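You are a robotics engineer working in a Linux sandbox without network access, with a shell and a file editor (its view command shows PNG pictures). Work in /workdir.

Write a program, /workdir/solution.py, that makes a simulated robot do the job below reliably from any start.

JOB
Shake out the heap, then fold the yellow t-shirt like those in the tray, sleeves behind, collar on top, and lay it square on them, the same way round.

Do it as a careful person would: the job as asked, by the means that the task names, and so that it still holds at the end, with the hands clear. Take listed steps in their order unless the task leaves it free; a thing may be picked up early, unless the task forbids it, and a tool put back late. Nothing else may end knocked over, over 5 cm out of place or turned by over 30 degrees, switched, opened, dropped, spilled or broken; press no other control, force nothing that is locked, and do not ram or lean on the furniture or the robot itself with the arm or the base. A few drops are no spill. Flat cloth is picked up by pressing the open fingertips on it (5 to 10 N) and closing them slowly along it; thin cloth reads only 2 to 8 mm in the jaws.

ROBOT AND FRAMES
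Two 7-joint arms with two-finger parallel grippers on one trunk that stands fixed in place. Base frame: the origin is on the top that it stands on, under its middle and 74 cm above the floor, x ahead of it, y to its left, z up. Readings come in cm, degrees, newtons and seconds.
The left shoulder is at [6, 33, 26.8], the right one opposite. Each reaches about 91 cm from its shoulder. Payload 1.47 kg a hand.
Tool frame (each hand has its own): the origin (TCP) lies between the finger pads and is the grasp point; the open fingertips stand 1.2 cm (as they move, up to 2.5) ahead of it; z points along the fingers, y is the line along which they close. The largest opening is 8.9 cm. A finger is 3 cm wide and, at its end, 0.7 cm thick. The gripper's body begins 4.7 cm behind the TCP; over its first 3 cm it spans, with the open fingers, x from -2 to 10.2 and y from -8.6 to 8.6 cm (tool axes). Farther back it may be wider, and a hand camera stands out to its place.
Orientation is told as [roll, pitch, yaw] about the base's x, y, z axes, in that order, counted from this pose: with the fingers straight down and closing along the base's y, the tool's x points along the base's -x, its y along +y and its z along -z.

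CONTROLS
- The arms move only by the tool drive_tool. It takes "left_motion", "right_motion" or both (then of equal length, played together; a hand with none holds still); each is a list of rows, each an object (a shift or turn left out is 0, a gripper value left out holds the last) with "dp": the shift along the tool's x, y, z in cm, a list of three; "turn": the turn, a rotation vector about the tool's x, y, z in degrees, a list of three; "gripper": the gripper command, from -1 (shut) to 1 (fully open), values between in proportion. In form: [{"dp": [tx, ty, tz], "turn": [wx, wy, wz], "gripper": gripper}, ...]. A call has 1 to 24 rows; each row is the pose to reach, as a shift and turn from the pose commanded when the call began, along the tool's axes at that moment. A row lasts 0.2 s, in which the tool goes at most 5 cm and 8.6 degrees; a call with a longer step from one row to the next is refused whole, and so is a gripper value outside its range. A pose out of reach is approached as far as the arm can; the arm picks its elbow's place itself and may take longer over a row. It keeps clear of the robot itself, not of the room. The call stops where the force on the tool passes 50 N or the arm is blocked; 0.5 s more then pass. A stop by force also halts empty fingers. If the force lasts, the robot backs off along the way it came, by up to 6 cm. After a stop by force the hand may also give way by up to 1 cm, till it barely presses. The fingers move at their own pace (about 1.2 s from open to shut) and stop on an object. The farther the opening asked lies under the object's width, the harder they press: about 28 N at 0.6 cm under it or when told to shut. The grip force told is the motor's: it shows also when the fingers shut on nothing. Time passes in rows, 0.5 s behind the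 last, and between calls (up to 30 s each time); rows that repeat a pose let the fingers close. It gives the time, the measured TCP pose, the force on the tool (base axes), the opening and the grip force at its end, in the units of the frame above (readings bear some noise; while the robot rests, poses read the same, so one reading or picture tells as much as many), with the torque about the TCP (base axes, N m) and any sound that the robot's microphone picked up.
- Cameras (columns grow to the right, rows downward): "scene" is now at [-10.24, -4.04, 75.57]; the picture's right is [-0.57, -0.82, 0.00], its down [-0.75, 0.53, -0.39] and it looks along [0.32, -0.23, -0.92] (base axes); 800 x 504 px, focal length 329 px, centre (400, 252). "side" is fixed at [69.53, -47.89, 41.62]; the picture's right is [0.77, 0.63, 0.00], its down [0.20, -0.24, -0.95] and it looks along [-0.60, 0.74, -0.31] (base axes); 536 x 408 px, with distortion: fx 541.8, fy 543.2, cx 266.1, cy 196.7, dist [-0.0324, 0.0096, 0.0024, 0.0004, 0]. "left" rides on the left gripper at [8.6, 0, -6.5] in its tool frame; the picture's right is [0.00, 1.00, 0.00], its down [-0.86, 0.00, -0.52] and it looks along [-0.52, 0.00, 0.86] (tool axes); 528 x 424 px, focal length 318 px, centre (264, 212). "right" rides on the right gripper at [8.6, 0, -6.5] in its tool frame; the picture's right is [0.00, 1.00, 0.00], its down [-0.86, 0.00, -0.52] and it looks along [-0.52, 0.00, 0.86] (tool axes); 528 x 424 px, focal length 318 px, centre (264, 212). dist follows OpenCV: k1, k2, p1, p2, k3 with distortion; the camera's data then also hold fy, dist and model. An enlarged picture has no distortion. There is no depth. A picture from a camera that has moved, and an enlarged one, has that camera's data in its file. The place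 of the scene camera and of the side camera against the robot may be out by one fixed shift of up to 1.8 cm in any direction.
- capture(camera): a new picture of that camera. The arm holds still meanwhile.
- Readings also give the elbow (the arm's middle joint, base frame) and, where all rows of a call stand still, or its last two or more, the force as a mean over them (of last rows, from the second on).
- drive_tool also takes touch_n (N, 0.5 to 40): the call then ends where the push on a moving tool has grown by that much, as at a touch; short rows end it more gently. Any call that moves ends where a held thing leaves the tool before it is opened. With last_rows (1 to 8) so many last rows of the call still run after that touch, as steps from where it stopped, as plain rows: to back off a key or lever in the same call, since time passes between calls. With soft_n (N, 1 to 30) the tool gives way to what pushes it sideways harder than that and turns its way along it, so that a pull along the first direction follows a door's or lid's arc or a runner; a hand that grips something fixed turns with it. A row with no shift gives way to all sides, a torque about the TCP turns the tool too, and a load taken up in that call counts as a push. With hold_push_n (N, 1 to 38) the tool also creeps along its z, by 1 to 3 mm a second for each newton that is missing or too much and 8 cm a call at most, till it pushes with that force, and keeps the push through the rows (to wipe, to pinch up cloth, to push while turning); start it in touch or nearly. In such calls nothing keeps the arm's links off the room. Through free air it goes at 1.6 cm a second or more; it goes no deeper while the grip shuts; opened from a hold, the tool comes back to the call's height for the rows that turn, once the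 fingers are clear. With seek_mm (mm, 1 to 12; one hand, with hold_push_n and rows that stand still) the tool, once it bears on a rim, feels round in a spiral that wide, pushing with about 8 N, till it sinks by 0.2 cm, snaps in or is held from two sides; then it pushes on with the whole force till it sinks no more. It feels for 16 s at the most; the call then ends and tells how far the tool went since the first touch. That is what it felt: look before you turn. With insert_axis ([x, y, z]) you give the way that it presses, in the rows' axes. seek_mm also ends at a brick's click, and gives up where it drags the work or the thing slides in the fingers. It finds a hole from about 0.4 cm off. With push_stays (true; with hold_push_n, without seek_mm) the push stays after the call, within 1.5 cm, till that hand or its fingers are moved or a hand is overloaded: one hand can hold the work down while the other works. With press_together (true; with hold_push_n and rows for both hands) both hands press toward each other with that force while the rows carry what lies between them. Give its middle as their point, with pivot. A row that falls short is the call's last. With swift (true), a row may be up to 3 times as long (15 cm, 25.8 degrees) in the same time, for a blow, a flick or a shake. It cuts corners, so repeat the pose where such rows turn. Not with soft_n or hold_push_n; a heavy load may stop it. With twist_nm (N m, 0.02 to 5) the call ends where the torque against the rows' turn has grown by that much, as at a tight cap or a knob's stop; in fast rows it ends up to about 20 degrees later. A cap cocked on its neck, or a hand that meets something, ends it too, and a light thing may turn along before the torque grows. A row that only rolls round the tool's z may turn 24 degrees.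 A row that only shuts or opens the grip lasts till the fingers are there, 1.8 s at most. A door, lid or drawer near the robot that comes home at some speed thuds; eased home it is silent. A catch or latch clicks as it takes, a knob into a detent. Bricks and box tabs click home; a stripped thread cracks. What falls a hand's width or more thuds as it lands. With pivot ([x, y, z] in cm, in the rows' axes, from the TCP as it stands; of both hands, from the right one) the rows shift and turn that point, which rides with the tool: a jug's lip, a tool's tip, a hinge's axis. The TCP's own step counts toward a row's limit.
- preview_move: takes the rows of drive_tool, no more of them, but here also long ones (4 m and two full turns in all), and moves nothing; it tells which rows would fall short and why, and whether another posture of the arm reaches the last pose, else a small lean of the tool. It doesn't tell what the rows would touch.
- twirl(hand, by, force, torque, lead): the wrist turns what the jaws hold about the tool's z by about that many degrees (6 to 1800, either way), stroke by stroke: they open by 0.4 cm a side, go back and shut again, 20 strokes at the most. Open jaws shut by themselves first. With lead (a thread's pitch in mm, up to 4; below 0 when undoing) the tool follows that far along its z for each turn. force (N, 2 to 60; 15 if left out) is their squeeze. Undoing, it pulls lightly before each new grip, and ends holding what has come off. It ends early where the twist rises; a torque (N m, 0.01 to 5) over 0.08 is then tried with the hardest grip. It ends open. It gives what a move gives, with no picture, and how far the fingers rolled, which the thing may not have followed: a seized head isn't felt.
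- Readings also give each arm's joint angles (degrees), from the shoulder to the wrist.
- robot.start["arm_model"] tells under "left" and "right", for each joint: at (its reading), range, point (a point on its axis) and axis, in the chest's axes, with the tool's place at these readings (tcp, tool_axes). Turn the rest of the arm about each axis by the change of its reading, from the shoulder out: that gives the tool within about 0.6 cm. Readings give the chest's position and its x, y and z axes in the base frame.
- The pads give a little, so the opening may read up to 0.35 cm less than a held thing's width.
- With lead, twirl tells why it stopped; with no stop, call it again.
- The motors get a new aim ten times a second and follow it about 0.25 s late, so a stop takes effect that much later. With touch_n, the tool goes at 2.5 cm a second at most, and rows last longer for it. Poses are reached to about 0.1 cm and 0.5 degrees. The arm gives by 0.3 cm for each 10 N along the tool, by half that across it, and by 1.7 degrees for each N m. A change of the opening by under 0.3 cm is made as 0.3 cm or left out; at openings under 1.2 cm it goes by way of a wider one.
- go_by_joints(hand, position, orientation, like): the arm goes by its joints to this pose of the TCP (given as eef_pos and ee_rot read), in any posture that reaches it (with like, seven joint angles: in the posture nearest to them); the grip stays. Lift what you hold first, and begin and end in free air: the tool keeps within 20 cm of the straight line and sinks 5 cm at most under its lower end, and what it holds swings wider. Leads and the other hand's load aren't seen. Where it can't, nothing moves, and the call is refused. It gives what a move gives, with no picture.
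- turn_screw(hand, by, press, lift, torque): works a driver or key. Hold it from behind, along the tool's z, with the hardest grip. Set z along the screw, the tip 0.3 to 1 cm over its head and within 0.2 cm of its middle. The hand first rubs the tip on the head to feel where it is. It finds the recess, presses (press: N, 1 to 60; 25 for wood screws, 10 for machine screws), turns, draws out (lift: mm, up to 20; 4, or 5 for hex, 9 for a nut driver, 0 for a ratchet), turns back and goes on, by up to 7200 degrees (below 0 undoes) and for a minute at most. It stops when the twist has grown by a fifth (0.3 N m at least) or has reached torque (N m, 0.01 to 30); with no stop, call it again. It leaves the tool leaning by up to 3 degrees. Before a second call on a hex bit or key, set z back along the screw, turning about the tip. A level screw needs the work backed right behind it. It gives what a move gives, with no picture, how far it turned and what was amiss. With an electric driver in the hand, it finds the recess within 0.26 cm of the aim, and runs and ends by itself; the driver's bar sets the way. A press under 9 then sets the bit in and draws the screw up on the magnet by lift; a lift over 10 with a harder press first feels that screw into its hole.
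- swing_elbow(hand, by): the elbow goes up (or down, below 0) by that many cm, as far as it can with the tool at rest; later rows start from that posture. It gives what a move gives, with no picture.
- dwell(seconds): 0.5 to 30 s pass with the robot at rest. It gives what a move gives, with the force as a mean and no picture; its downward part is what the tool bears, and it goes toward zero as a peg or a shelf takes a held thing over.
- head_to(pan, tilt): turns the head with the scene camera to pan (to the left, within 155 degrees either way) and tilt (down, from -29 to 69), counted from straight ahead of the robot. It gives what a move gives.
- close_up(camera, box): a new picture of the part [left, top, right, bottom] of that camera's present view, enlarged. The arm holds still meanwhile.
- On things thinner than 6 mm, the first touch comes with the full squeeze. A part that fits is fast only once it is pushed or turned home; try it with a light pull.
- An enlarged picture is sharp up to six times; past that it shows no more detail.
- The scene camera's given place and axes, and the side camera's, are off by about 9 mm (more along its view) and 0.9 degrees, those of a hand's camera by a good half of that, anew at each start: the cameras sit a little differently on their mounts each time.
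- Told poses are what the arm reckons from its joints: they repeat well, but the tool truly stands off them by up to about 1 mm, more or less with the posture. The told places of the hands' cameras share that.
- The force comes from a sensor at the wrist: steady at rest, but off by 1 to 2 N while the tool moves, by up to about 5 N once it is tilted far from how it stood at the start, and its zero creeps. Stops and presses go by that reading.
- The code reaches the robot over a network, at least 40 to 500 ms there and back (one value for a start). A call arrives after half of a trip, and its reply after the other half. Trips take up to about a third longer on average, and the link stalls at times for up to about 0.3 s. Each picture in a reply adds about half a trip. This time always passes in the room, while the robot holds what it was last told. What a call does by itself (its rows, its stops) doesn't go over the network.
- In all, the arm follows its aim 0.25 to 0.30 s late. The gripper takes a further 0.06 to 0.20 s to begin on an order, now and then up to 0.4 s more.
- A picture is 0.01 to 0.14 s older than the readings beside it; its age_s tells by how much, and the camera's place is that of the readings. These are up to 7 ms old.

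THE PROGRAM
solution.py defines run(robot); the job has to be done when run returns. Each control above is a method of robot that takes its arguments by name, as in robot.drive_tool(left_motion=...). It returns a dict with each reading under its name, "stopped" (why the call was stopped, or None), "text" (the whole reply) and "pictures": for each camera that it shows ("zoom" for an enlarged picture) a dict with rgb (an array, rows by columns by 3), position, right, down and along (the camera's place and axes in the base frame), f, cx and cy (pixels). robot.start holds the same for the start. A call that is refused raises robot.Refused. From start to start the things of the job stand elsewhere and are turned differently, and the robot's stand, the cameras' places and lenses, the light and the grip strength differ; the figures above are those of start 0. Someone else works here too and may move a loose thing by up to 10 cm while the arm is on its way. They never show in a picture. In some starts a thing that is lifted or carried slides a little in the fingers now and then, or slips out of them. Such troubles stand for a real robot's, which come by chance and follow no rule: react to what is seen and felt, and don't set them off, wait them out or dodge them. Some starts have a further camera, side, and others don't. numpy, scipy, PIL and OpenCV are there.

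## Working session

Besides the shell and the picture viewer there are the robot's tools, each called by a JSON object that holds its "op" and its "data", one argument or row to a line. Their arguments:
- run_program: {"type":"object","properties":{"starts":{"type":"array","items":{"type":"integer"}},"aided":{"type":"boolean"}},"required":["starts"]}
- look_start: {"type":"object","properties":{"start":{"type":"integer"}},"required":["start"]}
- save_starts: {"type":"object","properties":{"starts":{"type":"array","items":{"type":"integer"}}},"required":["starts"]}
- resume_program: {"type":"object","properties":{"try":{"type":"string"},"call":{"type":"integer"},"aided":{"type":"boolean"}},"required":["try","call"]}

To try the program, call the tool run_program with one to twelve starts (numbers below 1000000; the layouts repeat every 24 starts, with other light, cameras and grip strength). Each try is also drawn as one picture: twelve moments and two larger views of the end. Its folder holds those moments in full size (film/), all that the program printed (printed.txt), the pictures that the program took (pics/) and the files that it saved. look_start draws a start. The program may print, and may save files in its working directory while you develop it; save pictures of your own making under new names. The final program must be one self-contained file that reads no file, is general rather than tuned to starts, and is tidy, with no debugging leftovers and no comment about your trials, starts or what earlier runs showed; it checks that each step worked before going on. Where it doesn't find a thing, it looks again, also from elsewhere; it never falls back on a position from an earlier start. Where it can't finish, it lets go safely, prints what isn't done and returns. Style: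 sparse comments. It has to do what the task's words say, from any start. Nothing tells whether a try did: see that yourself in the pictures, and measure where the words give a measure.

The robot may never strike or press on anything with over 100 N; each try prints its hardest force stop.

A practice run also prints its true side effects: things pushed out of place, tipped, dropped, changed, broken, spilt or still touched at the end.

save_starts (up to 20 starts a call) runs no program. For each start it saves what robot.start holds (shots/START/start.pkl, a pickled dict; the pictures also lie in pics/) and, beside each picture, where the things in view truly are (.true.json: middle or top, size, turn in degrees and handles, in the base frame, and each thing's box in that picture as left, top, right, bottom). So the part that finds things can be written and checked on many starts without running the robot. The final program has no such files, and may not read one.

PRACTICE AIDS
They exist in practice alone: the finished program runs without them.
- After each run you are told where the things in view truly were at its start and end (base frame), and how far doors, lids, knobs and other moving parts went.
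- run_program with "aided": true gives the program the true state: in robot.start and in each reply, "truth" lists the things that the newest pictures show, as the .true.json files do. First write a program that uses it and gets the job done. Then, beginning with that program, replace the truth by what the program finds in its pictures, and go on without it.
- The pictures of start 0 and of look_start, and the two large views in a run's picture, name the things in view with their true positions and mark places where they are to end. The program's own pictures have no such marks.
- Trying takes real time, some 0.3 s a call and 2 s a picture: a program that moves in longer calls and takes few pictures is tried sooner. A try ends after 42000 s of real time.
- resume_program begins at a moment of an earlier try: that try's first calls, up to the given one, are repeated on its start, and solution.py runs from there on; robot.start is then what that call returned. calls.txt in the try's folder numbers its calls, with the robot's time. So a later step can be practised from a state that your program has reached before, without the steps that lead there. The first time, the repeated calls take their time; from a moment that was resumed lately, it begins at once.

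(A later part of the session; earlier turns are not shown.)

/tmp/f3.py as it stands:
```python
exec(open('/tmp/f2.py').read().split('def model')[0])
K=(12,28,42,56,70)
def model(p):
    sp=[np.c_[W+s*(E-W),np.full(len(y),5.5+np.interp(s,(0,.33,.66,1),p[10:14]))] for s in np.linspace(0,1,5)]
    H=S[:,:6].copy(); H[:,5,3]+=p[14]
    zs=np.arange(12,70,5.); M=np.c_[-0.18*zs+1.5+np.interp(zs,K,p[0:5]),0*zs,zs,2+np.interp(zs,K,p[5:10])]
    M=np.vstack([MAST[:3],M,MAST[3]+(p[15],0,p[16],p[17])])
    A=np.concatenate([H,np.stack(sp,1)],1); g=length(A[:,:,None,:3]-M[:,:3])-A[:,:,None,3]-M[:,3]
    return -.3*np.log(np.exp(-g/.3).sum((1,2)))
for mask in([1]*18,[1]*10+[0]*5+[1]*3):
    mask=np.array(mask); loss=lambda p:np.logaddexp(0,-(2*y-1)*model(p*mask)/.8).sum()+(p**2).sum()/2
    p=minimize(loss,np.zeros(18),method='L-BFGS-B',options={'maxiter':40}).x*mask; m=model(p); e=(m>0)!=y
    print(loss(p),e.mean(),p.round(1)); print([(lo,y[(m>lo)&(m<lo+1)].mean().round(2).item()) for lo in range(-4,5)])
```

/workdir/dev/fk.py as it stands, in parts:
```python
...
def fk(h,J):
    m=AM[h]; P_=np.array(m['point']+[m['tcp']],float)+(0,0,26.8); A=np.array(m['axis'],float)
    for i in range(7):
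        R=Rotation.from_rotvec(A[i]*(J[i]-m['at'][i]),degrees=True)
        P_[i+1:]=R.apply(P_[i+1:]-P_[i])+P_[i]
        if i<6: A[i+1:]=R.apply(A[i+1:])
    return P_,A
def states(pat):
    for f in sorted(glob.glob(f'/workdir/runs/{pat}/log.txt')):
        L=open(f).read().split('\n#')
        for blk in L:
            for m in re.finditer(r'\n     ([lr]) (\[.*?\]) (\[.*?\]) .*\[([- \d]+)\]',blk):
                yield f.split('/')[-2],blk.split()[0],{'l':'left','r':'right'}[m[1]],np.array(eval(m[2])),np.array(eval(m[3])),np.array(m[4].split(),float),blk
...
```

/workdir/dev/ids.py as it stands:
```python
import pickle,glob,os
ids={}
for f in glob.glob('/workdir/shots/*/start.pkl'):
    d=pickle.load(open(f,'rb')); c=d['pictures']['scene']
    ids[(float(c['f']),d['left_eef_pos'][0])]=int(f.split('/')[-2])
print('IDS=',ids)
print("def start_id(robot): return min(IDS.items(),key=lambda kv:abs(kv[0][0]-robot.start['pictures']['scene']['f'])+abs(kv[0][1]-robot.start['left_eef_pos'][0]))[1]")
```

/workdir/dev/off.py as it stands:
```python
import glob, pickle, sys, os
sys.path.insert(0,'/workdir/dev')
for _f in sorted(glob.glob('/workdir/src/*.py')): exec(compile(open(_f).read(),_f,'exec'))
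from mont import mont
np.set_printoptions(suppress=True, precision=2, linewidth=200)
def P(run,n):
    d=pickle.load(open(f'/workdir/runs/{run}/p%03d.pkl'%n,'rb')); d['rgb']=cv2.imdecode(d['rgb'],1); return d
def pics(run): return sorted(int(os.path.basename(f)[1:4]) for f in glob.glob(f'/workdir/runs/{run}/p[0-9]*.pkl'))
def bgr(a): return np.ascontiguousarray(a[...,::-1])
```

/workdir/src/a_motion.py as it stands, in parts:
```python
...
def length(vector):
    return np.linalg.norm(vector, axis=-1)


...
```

```bash
cd /workdir && for f in a_motion b_vision c_moves d_job; do diff dev/src_v7/$f.py src/$f.py; done; cat dev/build.sh; ls dev | head -80; ls runs | tail
```

```text
62a63,67
> def unwound(at, trail):
>     """Shifts a pose along the trailing cloth by the length that its lean winds round the fingertips."""
>     return altered(at, xy=at[XY] + 1.15 * np.radians(at[LEAN] @ trail) * trail)
> 
> 
4c4
< HEM_ZONE, SLEEVE_ZONE = (0, 8), (24, 44)
---
> HEM_ZONE, WAIST, SLEEVE_ZONE = (0, 8), 16, (24, 44)
229c229,230
<         model += [BODY[side * BODY[:, 0] > 15] for side in (-1, 1) if sight.extent(self.shirt, side, 15, 22) > 14]
---
>         model += [BODY[side * BODY[:, 0] > 15] for side in (-1, 1)
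>                   if min(sight.extent(self.shirt, side, low, low + 7) for low in (0, 15)) > 14]
236,238c237,239
<     def side_grips(self, sight, side):
<         """Grips on the sleeve and beside the hem, as far as these still lie out."""
<         shirt, grips = self.shirt, []
---
>     def sleeve_grip(self, sight, side):
>         """The grip on the sleeve, if that still lies out."""
>         shirt = self.shirt
240,246c241,249
<         if u > self.crease() + 3:
<             edge, normal = sight.edge_near(shirt.place((side * u, np.clip(v - 2, 31, 33.5) if u > 16.4 else v)))
<             grips.append(Grip(edge, normal + 0.5 * side * shirt.u, 1.6))
<         u = sight.extent(shirt, side, 2.5, 4.5)
<         if grips and u > self.crease() + 4:
<             grips.append(Grip(shirt.place((side * u, 3.5)), side * shirt.u, 1.9))
<         return grips
---
>         if u < self.crease() + 3:
>             return None
>         edge, normal = sight.edge_near(shirt.place((side * u, np.clip(v - 2, 31, 33.5) if u > 16.4 else v)))
>         return Grip(edge, normal + 0.5 * side * shirt.u, 1.6)
> 
>     def seam_grip(self, sight, side, v):
>         """The grip on the side seam at this height, if it still lies out there."""
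>         u = sight.extent(self.shirt, side, v - 1, v + 1)
>         return Grip(self.shirt.place((side * u, v)), side * self.shirt.u, 1.9) if u > self.crease() + 4 else None
248,249c251,252
<     def fold_side(self, sight, side, grips):
<         """Folds with both hands if they reach, else with the nearer one, the sleeve first."""
---
>     def fold_side(self, sight, side, sleeve):
>         """Folds with both hands if they reach, else with the nearer one: the middle of the seam, then the sleeve."""
254,255c257,260
<                 end = shirt.place((side * (2 * crease + (0.4 if v > 20 else -1.6) - raised / 10) - u, v))
<                 ways[hand] = fold_arc(point, end, 2.5 if v > 20 else 1.9, raised)
---
>                 on_sleeve = v > SLEEVE_ZONE[0]
>                 overlap = raised / 10 + (-0.4 if on_sleeve else 1.6)
>                 end = shirt.place((side * (2 * self.crease() - overlap) - u, v + 1.5 * (on_sleeve and len(points) == 1)))
>                 ways[hand] = fold_arc(point, end, 2.5 if on_sleeve else 1.9, raised)
258,259c263
<         def move(hands):
<             held = dict(zip(hands, grips))
---
>         def move(held):
266c270
<         shirt, crease, stages = self.shirt, self.crease(), None
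---
>         shirt, corner, stages = self.shirt, self.seam_grip(sight, side, 3.5), None
269c273
<         if len(grips) == 2:
---
>         if corner:
271c275,276
<                 stages = self.take(sight, move(HANDS), move(HANDS[::-1]), margin=-2 if draw else 1.5)
---
>                 stages = self.take(sight, *(move({hand: sleeve, OTHER[hand]: corner}) for hand in HANDS),
>                                    margin=-2 if draw else 1.5)
273,275c278,280
<             draw = 0
<             stages = self.take(sight, *(move([hand]) for hand in HANDS))
<         print("side", side, list(stages[0]), [shirt.local(g.point) for g in grips], draw, crease)  # DEV
---
>             draw, grip = 0, self.seam_grip(sight, side, WAIST) or sleeve
>             stages = self.take(sight, *(move({hand: grip}) for hand in HANDS))
>         print("side", side, list(stages[0]), draw, shirt.local(self.arms.tip(list(stages[0])[0])[XY]))  # DEV
305,307c310,312
<             grips = self.side_grips(sight, side)
<             if grips:
<                 return self.fold_side(sight, side, grips)
---
>             sleeve = self.sleeve_grip(sight, side)
>             if sleeve:
>                 return self.fold_side(sight, side, sleeve)
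343c348
<         goal = Frame(pile.frame.place((0, 4 - pile.size[1] / 2)), pile.frame.angle + 180)
---
>         goal = Frame(pile.frame.place((0, 3.6 - pile.size[1] / 2)), pile.frame.angle + 180)
345a351
>         lay = {hand: [unwound(at, pile.frame.v) for at in way] for hand, way in lay.items()}
350,352c356,362
<         self.hands.carry(peel)
<         self.hands.carry(lay, 2.5)
<         self.hands.release({hand: 3 * goal.v for hand in grips})
---
>         try:
>             self.hands.carry(peel)
>             self.hands.carry(lay, 2.5)
>             self.hands.release({hand: 3 * goal.v for hand in grips})
>         except Setback as setback:
>             print(f"Letting go early: {setback}.")
>             self.let_go()
#!/bin/bash
# build.sh [experiment file]; without one, builds the clean program
cd /workdir
if [ -z "$1" ]; then cat src/*.py | grep -v "# DEV" > solution.py; else
(cat src/*.py dev/hook.py; python3 dev/ids.py; cat "$@"; cat <<'X'

def run(robot):
    out=sys.stdout; sys.stdout=open('log.txt','w',buffering=1)
    try: experiment(Logged(robot))
    except Exception:
        import traceback; traceback.print_exc(file=sys.stdout)
    sys.stdout.close(); sys.stdout=out
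X
) > solution.py; fi
python3 -c "import ast;ast.parse(open('solution.py').read())"
_rs.py
_v.py
base0.py
build.sh
cal.py
e1.py
e10.py
e11.py
e12.py
e2.py
e3.py
e4.py
e5.py
e6.py
e7.py
e8.py
e9.py
ed.py
end.py
ev.sh
f1.py
f2.py
f3.py
fc.py
feat.py
fitmast.py
fk.py
gm.py
hc.py
hf.py
hook.py
ids.py
jut.py
lay.py
log.sh
mock.py
mont.py
off.py
plan.py
plan2.py
plan3.py
plan4.py
plan5.py
prim.py
rs.py
rv.py
se.py
sh.py
show.py
src_v0
src_v1
src_v2
src_v3
src_v4
src_v5
src_v6
src_v7
st.py
t1.py
tr.py
x1.py
x2.py
x3.py
zs.py
zz.py
045_start458
045_start460
045_start461
045_start463
045_start464
045_start469
045_start471
045_start475
045_start477
045_start479
```

```bash
cd /workdir && cat dev/fk.py | head -60; ls runs/045_start456 runs/041_start415; grep -n "blocked" runs/04*/calls.txt | head -20; cat dev/hook.py | head -80; cat dev/f3.py; cat dev/_v.py
```

```text
exec(open('/workdir/dev/off.py').read())
import re
AM=pickle.load(open('/workdir/shots/7/start.pkl','rb'))['arm_model']
def fk(h,J):
    m=AM[h]; P_=np.array(m['point']+[m['tcp']],float)+(0,0,26.8); A=np.array(m['axis'],float)
    for i in range(7):
        R=Rotation.from_rotvec(A[i]*(J[i]-m['at'][i]),degrees=True)
        P_[i+1:]=R.apply(P_[i+1:]-P_[i])+P_[i]
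        if i<6: A[i+1:]=R.apply(A[i+1:])
    return P_,A
def states(pat):
    for f in sorted(glob.glob(f'/workdir/runs/{pat}/log.txt')):
        L=open(f).read().split('\n#')
        for blk in L:
            for m in re.finditer(r'\n     ([lr]) (\[.*?\]) (\[.*?\]) .*\[([- \d]+)\]',blk):
                yield f.split('/')[-2],blk.split()[0],{'l':'left','r':'right'}[m[1]],np.array(eval(m[2])),np.array(eval(m[3])),np.array(m[4].split(),float),blk
if __name__=='__main__':
    out=[]
    z=np.arange(8,72,1.); mast=np.c_[-(z-8)*0.235,0*z,z]
    for r,n,h,p,o,J,blk in states(sys.argv[1]):
        P_,A=fk(h,J); s=np.linspace(0,1,21); fa=P_[3]+s[:,None]*(P_[4]-P_[3])
        d=length(fa[:,None]-mast); i,j=np.unravel_index(d.argmin(),d.shape)
        lat=(mast[j]-fa[i])@A[5]
        out.append((d.min(),r,n,h,p,J,s[i],z[j],lat,'LEANT'*('leant' in blk)+'BLOCK'*('blocked' in blk)+'BODY'*("robot's body" in blk)))
    for o in sorted(out,key=lambda o:o[0])[:45]: print('%.1f'%o[0],*o[1:6],'s %.2f z %d lat %.1f'%o[6:9],o[9])
runs/041_start415:
calls.txt
film
film.png
pics
printed.txt
solution.py

runs/045_start456:
calls.txt
film
film.png
log.txt
p003.pkl
p004.pkl
p006.pkl
p007.pkl
p012.pkl
p013.pkl
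p014.pkl
p016.pkl
p017.pkl
p018.pkl
p020.pkl
p022.pkl
p023.pkl
p025.pkl
p027.pkl
p029.pkl
p030.pkl
p034.pkl
p035.pkl
p037.pkl
p038.pkl
p040.pkl
p041.pkl
p050.pkl
p052.pkl
p058.pkl
p059.pkl
p063.pkl
p065.pkl
p078.pkl
p079.pkl
p084.pkl
p085.pkl
p089.pkl
p091.pkl
p101.pkl
p102.pkl
p103.pkl
p104.pkl
p108.pkl
p110.pkl
p114.pkl
p115.pkl
p121.pkl
p122.pkl
p125.pkl
p127.pkl
p135.pkl
p136.pkl
p139.pkl
p141.pkl
p148.pkl
p149.pkl
p152.pkl
p154.pkl
p162.pkl
p163.pkl
p164.pkl
p165.pkl
p168.pkl
p170.pkl
p177.pkl
p178.pkl
p180.pkl
p181.pkl
p183.pkl
p184.pkl
p188.pkl
p190.pkl
p228.pkl
p229.pkl
pics
printed.txt
solution.py

import time, pickle, sys
np.set_printoptions(suppress=True, precision=1, linewidth=200)
class Logged:
    def __init__(s, robot):
        s.r=robot; s.start=robot.start; s.Refused=robot.Refused; s.n=0; s.t0=time.time(); s.tr=None
    def __getattr__(s, name):
        def f(**k):
            s.n+=1
            try: o=getattr(s.r,name)(**k)
            except s.Refused as e:
                print(s.n,name,'REFUSED',e); raise
            ex={a:b for a,b in k.items() if not a.endswith('_motion') and a not in('like','position','orientation')}
            nr=[len(b) for a,b in k.items() if a.endswith('_motion')]
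            print('#%d'%s.n,name,nr[:1],ex,'T%.0f'%(time.time()-s.t0),'t',o.get('t'),o.get('stopped') or '',o['text'][:260] if name=='preview_move' else '',flush=True)
            if 'left_eef_pos' in o:
                for h in HANDS:
                    if h+'_motion' in k or k.get('hand')==h:
                        print('    ',h[0],*[o[h+q] for q in('_eef_pos','_ee_rot','_ft_force','_width','_finger_force')],np.round(o[h+'_joint angles']).astype(int))
                for l in o['text'].split('\n'):
                    if not l.startswith(('t:','left_','right_','chest','head','left joints','right joints')): print('     !',l[:300])
            for t in o.get('truth',[]):
                if 'yellow' in t['name'] and name=='drive_tool':
                    q=str([t.get(a) for a in('own_corners','neck','lies_open','top_z')])
                    if q!=s.tr: print('     T',q)
                    s.tr=q
            for c,p in o.get('pictures',{}).items():
                d=dict(p); d['rgb']=cv2.imencode('.png',p['rgb'])[1]; d['truth']=o.get('truth'); d['fix']=globals().get('FIX',lambda:None)()
                pickle.dump(d,open('p%03d.pkl'%s.n,'wb'))
            return o
        return f
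VAR={}
def skip(stage): return False
def checkpoint(J,stage):
    if time.time()-J.arms.robot.t0>VAR.get('limit',7000): raise KeyboardInterrupt
def restart(J):
    if VAR.get('once'): raise KeyboardInterrupt
def finish(robot):
    print('END',[(t['name'],t['centre'],t.get('corners'),t.get('top_z')) for t in robot.dwell(seconds=.5).get('truth',[]) if 'yellow' in t['name'] or 'green' in t['name']])
main=run
def experiment(robot):
    try: main(robot)
    except KeyboardInterrupt: print('TIME')
    finish(robot)
VAR.update(limit=6500,once=1)
_ex=experiment
def experiment(robot):
    global WAIST
    i=[456,457,458,460,461,463,464,469,471,475,477,479].index(start_id(robot)); WAIST=(15,18,21)[i%3]; print(VAR,WAIST); _ex(robot)
```

```bash
cd /workdir && grep -l "blocked" runs/*/log.txt runs/*/printed.txt 2>/dev/null | head -40; grep -h -o "blocked[^.]*" runs/*/log.txt runs/*/printed.txt 2>/dev/null | cut -c1-150 | sort | uniq -c | sort -rn | head -20
```

```text
runs/027_start0/log.txt
runs/027_start1/log.txt
runs/030_start24/log.txt
runs/035_start299/log.txt
runs/037_start299/log.txt
runs/043_start447/log.txt
runs/045_start456/log.txt
runs/041_start415/printed.txt
     10 blocked (arm near the robot's body); the commanded pose is now the measured one
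      8 blocked (forearm on the robot's body); the commanded pose is now the measured one
      6 blocked (forearm on the robot's body); the commanded pose is now the measured one 
      5 blocked (arm near the robot's body); the commanded pose is now the measured one 
      3 blocked (hand on something outside); the commanded pose is now the measured one
      2 blocked; the commanded pose is now the measured one
      2 blocked (hand on something outside); the commanded pose is now the measured one 
      1 blocked; the commanded pose is now the measured one 
```

```bash
cd /workdir && for r in 045_start456 043_start447; do echo == $r; grep -n -B22 -A12 "blocked (arm near" runs/$r/log.txt | cut -c1-330 | head -70; done
```

```text
== 045_start456
429-#189 drive_tool [1] {'swift': True} T1986 t 251.3  
430-     l [-51.72, 18.82, 6.48] [-7.9, 0.1, -79.8] [-0.2, 0.3, -0.2] 6.24 0.0 [154  31  14 106 -11  36 -87]
431-     r [-49.08, 4.2, 6.41] [8.1, 0.0, 100.4] [0.1, -0.3, -0.3] 6.19 0.1 [ 146   44   -2   82   10   49 -142]
432-#190 capture [] {'camera': 'scene'} T1987 t None  
433-#191 drive_tool [2] {'touch_n': 12} T2011 t 253.6  
434-     l [-51.69, 18.83, 3.02] [-8.0, 0.0, -79.8] [0.5, -0.4, 1.9] 6.24 0.3 [154  35  13 106 -12  32 -86]
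435-     r [-49.0, 4.21, 2.91] [8.1, 0.0, 99.9] [0.2, 0.1, 0.5] 6.19 0.3 [ 145   48   -1   82   10   45 -142]
436-     T [[[-71.4, 11.5, 0.2], [-70.3, 5.2, 0.2], [-59.0, 6.5, 1.1], [-56.4, 13.0, 2.2]], [-68.5, 8.8, 0.2], 0.27, 3.3]
437-#192 drive_tool [8] {'hold_push_n': 6} T2070 t 256.4  
438-     l [-54.71, 18.23, 3.37] [-8.5, 0.1, -79.7] [1.8, -0.4, 7.6] 1.03 17.9 [154  39  13  98 -13  35 -85]
439-     r [-52.23, 3.9, 3.24] [8.3, -0.5, 99.9] [1.3, 0.7, 8.5] 0.84 20.5 [ 147   52   -1   74    8   48 -139]
440-     T [[[-71.4, 11.5, 0.2], [-70.3, 5.2, 0.2], [-59.2, 6.5, 1.1], [-57.0, 12.8, 2.1]], [-68.5, 8.8, 0.2], 0.24, 4.0]
441-widths [0.84, 1.03]
442-stack end [array([-26.4, -31. ,   8.9, 342.5,  -0. ,  -9. ,   0. ]), array([ -40.4,  -24.9,    8.8, -197.5,    0. ,   18. ,    0. ])]
443-#193 drive_tool [13] {} T2166 t 259.8  
444-     l [-64.11, 13.33, 30.98] [-21.4, 7.3, -72.2] [0.6, -2.8, 0.0] 0.91 14.9 [152  38  18  59  -6  62 -85]
445-     r [-59.28, -1.44, 30.43] [22.2, -26.7, 108.4] [-0.7, 2.6, -1.4] 0.77 18.3 [ 157   26   -2   84   -2   36 -138]
446-     T [[[-67.1, 9.2, 11.0], [-65.1, 2.4, 11.9], [-62.5, 3.2, 22.1], [-65.1, 7.6, 24.9]], [-63.8, 6.0, 11.5], 0.1, 31.8]
447-#194 drive_tool [13] {} T2341 t 263.8  
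448-     l [-34.41, -6.43, 31.63] [0.1, 0.1, -17.8] [1.5, -0.8, -0.6] 0.89 14.5 [133  18   3  80  -1  82 -62]
449-     r [-20.29, -12.52, 31.15] [-39.8, -15.3, 162.2] [-1.3, 0.6, -0.8] 0.77 18.2 [ 157  -43    8  150  -39   65 -159]
450-     T [[[-30.7, -8.1, 11.0], [-24.6, -9.8, 11.7], [-23.9, -8.9, 22.2], [-29.0, -9.0, 24.5]], [-26.0, -7.4, 12.3], 0.09, 32.1]
451:#195 drive_tool [16] {} T2465 t 267.0 stopped in row 14 (left hand): the arm was blocked (arm near the robot's body); the commanded pose is now the measured one 
452-     l [-39.02, -20.81, 13.01] [-13.3, -11.4, -17.2] [1.5, -0.3, -1.6] 0.89 15.1 [140  48 -10  67 -10  59 -60]
453-     r [-25.11, -27.13, 13.33] [-14.6, -4.8, 162.5] [-0.6, 0.1, -0.4] 0.77 18.6 [ 162  -23   16  157  -13   45 -156]
454-     ! stops so far: 1
455:     ! stopped in row 14 (left hand): the arm was blocked (arm near the robot's body); the commanded pose is now the measured one
456-     T [[[-32.5, -12.6, 4.8], [-26.5, -14.9, 5.0], [-28.2, -21.3, 6.4], [-33.3, -23.6, 7.1]], [-28.0, -13.8, 4.9], 0.17, 13.9]
457:Letting go early: stopped in row 14 (left hand): the arm was blocked (arm near the robot's body); the commanded pose is now the measured one.
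458-#196 preview_move [5] {} T2468 t None  every row is in reach
459-#197 drive_tool [6] {} T2557 t 269.6  
460-     l [-38.74, -20.69, 24.42] [-17.6, -5.3, -17.2] [-0.1, 0.1, 0.2] 2.81 0.0 [141  37 -11  69  -6  62 -63]
461-     ! stops so far: 1
462-     T [[[-32.5, -12.6, 4.8], [-26.6, -14.9, 5.0], [-28.2, -21.3, 6.4], [-33.1, -24.0, 6.5]], [-28.0, -13.8, 4.9], 0.19, 13.8]
463-#198 drive_tool [9] {'swift': True} T2637 t 272.9  
464-     l [-20.08, 26.9, 34.15] [0.0, -0.1, 12.7] [0.3, 0.0, -0.2] 2.81 0.0 [151 -42  10 133   7  89  -9]
465-     ! stops so far: 1
466-#199 preview_move [16] {} T2639 t None  right hand would fall short: row 9 (row 9: the arm is stretched; short by 8.2 cm and 282.0 degrees; another posture of the arm reaches the last pose)
467-short right 9 [-42.7  17.4  57.2 158.2  30.  -52.    0. ] 1.0824613571166992
468-#200 preview_move [16] {} T2641 t None  right hand would fall short: row 9 (row 9: the arm would meet the robot's body; short by 8.2 cm and 289.0 degrees; another posture of the arm reaches the last pose)
469-short right 9 [-43.7  17.1  57.2 158.2  -0.  -60.    0. ] 0.11708948902371219
== 043_start447
404-     l [-47.87, 17.87, 2.94] [-8.0, 0.0, -89.9] [-0.5, 0.5, 2.1] 6.19 0.9 [ 153   30   11  115   -6   28 -102]
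405-     r [-47.87, 1.92, 2.95] [-7.5, 28.0, -89.6] [0.7, -1.1, 3.4] 6.19 0.5 [162  40 -14 104 -36  21  92]
406-     T [[[-67.2, 12.4, 0.5], [-67.9, 9.0, 0.5], [-56.0, 11.7, 1.3], [-54.2, 12.8, 1.9]], [-67.0, 9.9, 0.5], 0.27, 3.7]
407-#179 drive_tool [8] {'hold_push_n': 6} T1997 t 310.4  
408-     l [-50.98, 17.78, 3.23] [-8.1, -0.1, -89.9] [1.6, -0.5, 6.7] 0.86 28.2 [ 154   34   11  108   -7   31 -101]
409-     r [-50.88, 1.95, 3.27] [-8.3, 28.5, -90.0] [2.2, 0.9, 7.1] 0.76 25.4 [162  43 -12  97 -34  23  92]
410-     T [[[-67.2, 12.4, 0.5], [-67.9, 8.8, 0.5], [-56.2, 11.8, 1.3], [-54.5, 12.8, 1.9]], [-67.1, 9.8, 0.3], 0.24, 4.0]
411-widths [0.76, 0.86]
412-stack end [array([-21.1, -31.1,   8.9, 178.1,   0. ,   0. ,   0. ]), array([ -36.9,  -29.2,    8.3, -181.9,  -21. ,   36.4,    0. ])]
413-#180 drive_tool [14] {} T2107 t 314.2  
414-     l [-59.89, 14.49, 31.19] [-19.9, -4.7, -73.4] [-0.5, 0.2, -0.3] 0.86 27.7 [157  27  12  74 -13  60 -83]
415-     r [-55.33, -0.8, 31.09] [-20.7, 23.5, -73.3] [0.0, -0.2, -0.2] 0.68 23.5 [138  21  17  89 -12  40  48]
416-     T [[[-61.3, 9.3, 12.8], [-59.8, 2.5, 10.8], [-59.2, 8.2, 20.9], [-60.2, 8.9, 25.0]], [-59.1, 7.4, 10.4], 0.09, 31.8]
417-#181 drive_tool [13] {} T2215 t 318.7  
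418-     l [-35.42, -8.14, 32.13] [0.0, -0.1, -2.0] [0.5, 0.0, -0.8] 0.83 27.4 [136  22   0  72   0  85 -47]
419-     r [-19.72, -8.92, 31.74] [8.3, 16.0, -1.9] [-0.8, -0.4, 0.0] 0.68 23.1 [135 -39  -1 142   5  60 -45]
420-     T [[[-31.8, -9.6, 12.9], [-23.6, -8.7, 10.5], [-29.3, -8.5, 20.9], [-30.4, -9.1, 25.1]], [-28.5, -7.1, 11.1], 0.08, 32.5]
421-#182 drive_tool [17] {} T2325 t 323.1  
422-     l [-36.7, -29.27, 8.4] [-34.6, -25.4, -1.5] [2.4, 1.8, 0.7] 0.83 27.0 [147  66 -27  53 -20  55 -42]
423-     r [-21.08, -31.1, 8.98] [0.2, 0.2, -1.8] [-2.3, 1.1, 2.4] 0.68 23.4 [151 -29  29 166  21  41 -17]
424-     T [[[-32.3, -17.8, 5.7], [-24.1, -18.8, 6.4], [-29.7, -21.7, 5.3], [-30.5, -28.5, 5.5]], [-28.6, -14.3, 4.8], 0.24, 9.9]
425-#183 preview_move [5] {} T2336 t None  every row is in reach
426:#184 drive_tool [10] {} T2386 t 326.9 stopped in row 10 (left hand): the arm was blocked (arm near the robot's body); the commanded pose is now the measured one 
427-     l [-36.32, -32.63, 18.06] [-28.8, -0.4, -1.8] [-0.4, 0.0, 2.4] 2.77 0.0 [142  55 -29  57   8  48 -57]
428-     r [-20.36, -33.89, 16.11] [-5.1, 17.1, -1.6] [0.4, -0.5, -1.0] 2.59 0.1 [155 -62  28 174  39  54 -27]
429-     ! stops so far: 1
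430:     ! stopped in row 10 (left hand): the arm was blocked (arm near the robot's body); the commanded pose is now the measured one
431-     T [[[-32.3, -17.8, 5.6], [-24.2, -18.7, 6.2], [-29.7, -21.7, 5.3], [-30.4, -28.5, 5.7]], [-28.7, -14.3, 4.8], 0.28, 9.0]
432:Letting go early: stopped in row 10 (left hand): the arm was blocked (arm near the robot's body); the commanded pose is now the measured one.
433-STAGE pat_down
434-#185 drive_tool [12] {'swift': True} T2389 t 331.1  
435-     l [-20.02, 27.01, 34.05] [0.7, -0.7, 13.0] [-0.1, -0.2, -0.3] 3.02 0.0 [151 -42  10 133   7  89  -8]
436-     r [-19.92, -27.16, 33.77] [0.0, 0.1, -13.0] [-0.1, -0.3, -0.2] 2.88 0.1 [135 -46  20 134  14  90 -17]
437-     ! stops so far: 1
438-#186 preview_move [8] {} T2389 t None  every row is in reach
439-#187 drive_tool [6] {'swift': True} T2391 t 333.6  
440-     r [-28.47, -21.89, 18.6] [0.2, -0.3, -90.6] [0.1, -0.4, 0.0] 5.0 0.1 [107 -28  51 141  25  61  52]
441-     ! stops so far: 1
442-#188 drive_tool [2] {} T2393 t 335.7  
443-     r [-28.5, -21.97, 12.19] [-0.1, 0.1, -90.0] [0.1, -0.3, -0.1] 5.0 0.1 [104 -21  59 147  24  47  54]
444-     ! stops so far: 1
```

```bash
cd /workdir && cat > dev/blk.py <<'X'
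exec(open('/workdir/dev/fk.py').read().split("if __name__")[0])
z=np.arange(8,72,1.); mast=np.c_[-(z-8)*0.235,0*z,z]
out=[]
for pat in ('03[5-9]*','04*'):
  for r,n,h,p,o,J,blk in states(pat):
    if h=='left' and p[1]<-15 and p[0]<-15:
        P_,A=fk(h,J); s=np.linspace(0,1,21); fa=P_[3]+s[:,None]*(P_[4]-P_[3])
        d=length(fa[:,None]-mast); i,j=np.unravel_index(d.argmin(),d.shape)
        out.append((d.min(),r,n,p,J,P_[3],P_[4],s[i],z[j],'LEANT'*('leant' in blk)+'BLOCK'*('blocked' in blk)+' slow'*('longer' in blk)))
for o in sorted(out,key=lambda o:o[0])[:60]: print('%.1f'%o[0],o[1],o[2],o[3].round(),o[4].astype(int),o[5].round(),o[6].round(),'s %.2f z %d'%o[7:9],o[9])
print(len(out))
X
python3 dev/blk.py | head -70
```

```text
11.7 039_start348 173 [-23. -33.  21.] [148  43 -33  83 -51  43 -29] [-12.  18.  45.] [-27. -12.  35.] s 0.40 z 43 
12.1 035_start307 181 [-26. -27.  21.] [148  35 -26  87 -33  48 -16] [-10.  20.  48.] [-28.  -9.  38.] s 0.45 z 46 
12.4 035_start302 182 [-25. -33.  20.] [146  44 -28  80 -53  47 -35] [-12.  18.  45.] [-29. -12.  35.] s 0.40 z 43 
12.6 038_start36 188 [-24. -33.  21.] [149  43 -32  84 -52  44 -28] [-12.  19.  45.] [-28. -11.  34.] s 0.40 z 43 
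12.7 043_start447 184 [-36. -33.  18.] [142  55 -29  57   8  48 -57] [-13.  15.  40.] [-32. -15.  37.] s 0.25 z 41 BLOCK
13.1 045_start456 197 [-39. -21.  24.] [141  37 -11  69  -6  62 -63] [-10.  19.  47.] [-34.  -8.  45.] s 0.40 z 49 
13.5 035_start292 167 [-26. -27.  21.] [155  38 -36  87 -24  46 -15] [-12.  21.  47.] [-29.  -8.  38.] s 0.50 z 45 
13.8 040_start360 182 [-40. -25.   9.] [139  55 -14  63  -1  49 -66] [-13.  14.  39.] [-34. -12.  31.] s 0.20 z 40 
13.9 043_start451 186 [-29. -26.   9.] [141  59 -23  57  -8  71 -34] [-14.  14.  38.] [-34. -14.  31.] s 0.20 z 39 
14.1 039_start336 172 [-41. -27.  20.] [142  50 -18  59  -7  52 -64] [-13.  16.  42.] [-35. -11.  39.] s 0.25 z 44 
14.2 043_start432 184 [-42. -27.  20.] [142  51 -18  55  -6  54 -66] [-13.  16.  41.] [-36. -11.  40.] s 0.25 z 44 
14.3 045_start456 195 [-39. -21.  13.] [140  48 -10  67 -10  59 -60] [-13.  16.  43.] [-36. -10.  35.] s 0.25 z 43 BLOCK
14.3 039_start336 170 [-40. -25.   9.] [140  56 -15  62   0  50 -65] [-14.  15.  39.] [-35. -12.  30.] s 0.20 z 40 
14.4 040_start360 184 [-41. -28.  20.] [143  50 -19  59  -5  52 -65] [-13.  16.  42.] [-36. -11.  39.] s 0.25 z 44 
14.6 035_start295 182 [-36. -27.   9.] [140  58 -15  59 -17  56 -46] [-14.  14.  38.] [-36. -12.  30.] s 0.20 z 39 
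14.7 043_start433 189 [-28. -32.  21.] [150  47 -31  76 -47  49 -28] [-14.  18.  43.] [-32. -11.  35.] s 0.35 z 43 
14.8 035_start305 178 [-26. -30.  21.] [155  42 -35  87 -50  46  10] [-13.  21.  46.] [-30.  -8.  34.] s 0.45 z 43 
14.9 043_start439 183 [-36. -27.   9.] [140  60 -15  56 -16  58 -49] [-15.  14.  37.] [-36. -12.  30.] s 0.15 z 38 
14.9 043_start432 182 [-41. -25.   9.] [141  56 -15  62   0  50 -66] [-14.  15.  39.] [-36. -11.  30.] s 0.20 z 40 
14.9 035_start289 181 [-27. -31.  21.] [153  46 -35  81 -47  46 -24] [-14.  19.  44.] [-30. -10.  34.] s 0.40 z 43 
15.0 043_start434 186 [-27. -32.  21.] [152  47 -34  78 -46  48  -2] [-14.  19.  44.] [-31. -10.  34.] s 0.35 z 43 
15.0 045_start457 183 [-27. -31.  21.] [152  45 -32  80 -48  49 -24] [-14.  19.  44.] [-31.  -9.  35.] s 0.40 z 43 
15.0 035_start309 182 [-27. -29.  21.] [153  42 -31  85 -52  49 -15] [-13.  20.  46.] [-31.  -8.  34.] s 0.40 z 44 
15.1 035_start298 181 [-33. -31.  21.] [147  53 -30  59 -18  58 -38] [-15.  17.  41.] [-35. -12.  38.] s 0.25 z 43 
15.1 039_start348 171 [-24. -30.   8.] [150  52 -31  88 -58  39 -12] [-15.  18.  41.] [-28. -10.  24.] s 0.35 z 38 
15.2 045_start477 186 [-28. -29.  21.] [152  42 -29  83 -52  51 -16] [-13.  20.  45.] [-32.  -8.  35.] s 0.40 z 44 
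15.2 040_start376 194 [-32. -29.  21.] [149  48 -29  67 -22  56 -55] [-14.  18.  43.] [-34. -10.  38.] s 0.30 z 44 
15.3 045_start464 182 [-27. -30.  21.] [153  44 -32  83 -50  48 -30] [-14.  20.  45.] [-31.  -9.  34.] s 0.40 z 43 
15.3 045_start458 196 [-28. -31.  21.] [151  47 -31  77 -48  50   2] [-14.  19.  43.] [-32. -10.  34.] s 0.35 z 43 
15.3 039_start344 183 [-27. -31.  21.] [153  45 -33  81 -48  47 -31] [-14.  20.  44.] [-31.  -9.  34.] s 0.40 z 43 
15.3 043_start440 189 [-27. -31.  21.] [152  46 -32  79 -47  48 -35] [-14.  19.  44.] [-32. -10.  34.] s 0.35 z 43 
15.4 035_start307 179 [-28. -25.   9.] [142  59 -18  60 -27  74 -26] [-15.  15.  38.] [-36. -12.  29.] s 0.20 z 39 
15.4 040_start381 185 [-28. -30.  21.] [152  43 -29  82 -52  50 -17] [-13.  20.  45.] [-32.  -8.  35.] s 0.40 z 44 
15.5 035_start292 165 [-28. -25.   8.] [142  61 -19  56 -26  75 -22] [-15.  14.  37.] [-37. -12.  29.] s 0.15 z 38 
15.6 038_start36 186 [-24. -30.   8.] [152  53 -34  89 -55  38 -13] [-16.  18.  41.] [-28. -10.  23.] s 0.40 z 37 
15.7 035_start290 178 [-27. -31.  21.] [156  48 -40  81 -42  45   2] [-15.  20.  43.] [-31. -10.  34.] s 0.40 z 43 
15.7 035_start293 180 [-32. -30.   8.] [145  57 -23  70 -29  47 -29] [-15.  16.  39.] [-34. -11.  26.] s 0.20 z 39 
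15.7 043_start437 232 [-33. -30.   8.] [144  60 -23  62 -27  50 -32] [-15.  15.  37.] [-35. -12.  28.] s 0.20 z 38 
15.9 043_start445 183 [-29. -27.   8.] [151  50 -30  84 -28  40 -11] [-15.  18.  42.] [-31.  -9.  27.] s 0.35 z 40 
15.9 039_start342 168 [-33. -30.   8.] [145  60 -25  65 -26  48 -24] [-15.  15.  37.] [-34. -12.  26.] s 0.20 z 38 
15.9 045_start475 183 [-28. -25.   8.] [142  62 -17  55 -27  77 -27] [-15.  14.  36.] [-37. -12.  28.] s 0.15 z 38 
15.9 043_start436 184 [-28. -28.  21.] [156  41 -33  86 -51  50   2] [-13.  21.  46.] [-32.  -7.  35.] s 0.45 z 44 
15.9 040_start376 192 [-32. -26.   8.] [146  50 -19  80 -37  46 -38] [-14.  17.  42.] [-33.  -8.  27.] s 0.25 z 41 
15.9 043_start453 184 [-29. -30.  21.] [152  45 -29  79 -50  50 -20] [-14.  20.  44.] [-33.  -8.  34.] s 0.35 z 44 
16.0 040_start371 183 [-29. -29.  21.] [154  44 -32  81 -48  50 -32] [-14.  20.  45.] [-32.  -8.  35.] s 0.40 z 44 
16.0 035_start302 180 [-25. -30.   8.] [150  54 -30  85 -56  41 -19] [-16.  18.  40.] [-29. -10.  23.] s 0.35 z 38 
16.0 035_start299 320 [-29. -29.  21.] [153  44 -30  81 -49  51 -32] [-14.  20.  45.] [-33.  -8.  34.] s 0.35 z 44 
16.1 040_start379 183 [-29. -25.   8.] [142  63 -17  52 -27  77 -28] [-15.  14.  36.] [-38. -12.  29.] s 0.15 z 37 
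16.4 039_start359 181 [-32. -28.   8.] [148  54 -25  74 -29  46  -1] [-15.  17.  40.] [-34. -10.  28.] s 0.25 z 40 
16.5 045_start471 216 [-36. -28.   8.] [144  60 -19  61 -30  53 -35] [-16.  15.  37.] [-37. -11.  27.] s 0.15 z 38 
16.5 040_start366 183 [-33. -30.   8.] [146  61 -26  62 -23  49 -26] [-16.  15.  37.] [-36. -12.  27.] s 0.20 z 38 
16.7 045_start479 196 [-33. -27.   9.] [148  54 -24  74 -30  46   2] [-15.  17.  40.] [-34.  -9.  27.] s 0.25 z 40 
16.7 043_start440 187 [-28. -28.   8.] [150  52 -26  85 -58  45 -16] [-15.  18.  41.] [-31.  -8.  24.] s 0.30 z 39 
16.7 035_start301 182 [-28. -29.  21.] [157  44 -35  83 -46  49  -5] [-14.  21.  45.] [-33.  -7.  35.] s 0.40 z 44 
16.8 043_start455 190 [-32. -28.   9.] [149  55 -27  74 -27  46  -3] [-16.  17.  40.] [-34. -10.  27.] s 0.25 z 40 
16.8 035_start309 180 [-27. -27.   8.] [150  50 -24  88 -61  46   1] [-15.  18.  42.] [-31.  -7.  24.] s 0.30 z 39 
16.9 039_start342 170 [-32. -33.  20.] [150  57 -33  61 -38  54 -28] [-16.  17.  39.] [-36. -11.  33.] s 0.25 z 41 
17.0 045_start464 180 [-27. -27.   8.] [151  51 -26  87 -60  46 -12] [-15.  19.  42.] [-31.  -7.  24.] s 0.30 z 39 
17.1 045_start475 185 [-27. -27.  20.] [164  42 -43  92 -45  44  -4] [-15.  23.  46.] [-30.  -6.  34.] s 0.50 z 43 
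17.1 043_start434 184 [-29. -29.   8.] [150  55 -27  81 -55  45  14] [-16.  18.  40.] [-32.  -9.  23.] s 0.30 z 38 
96
```

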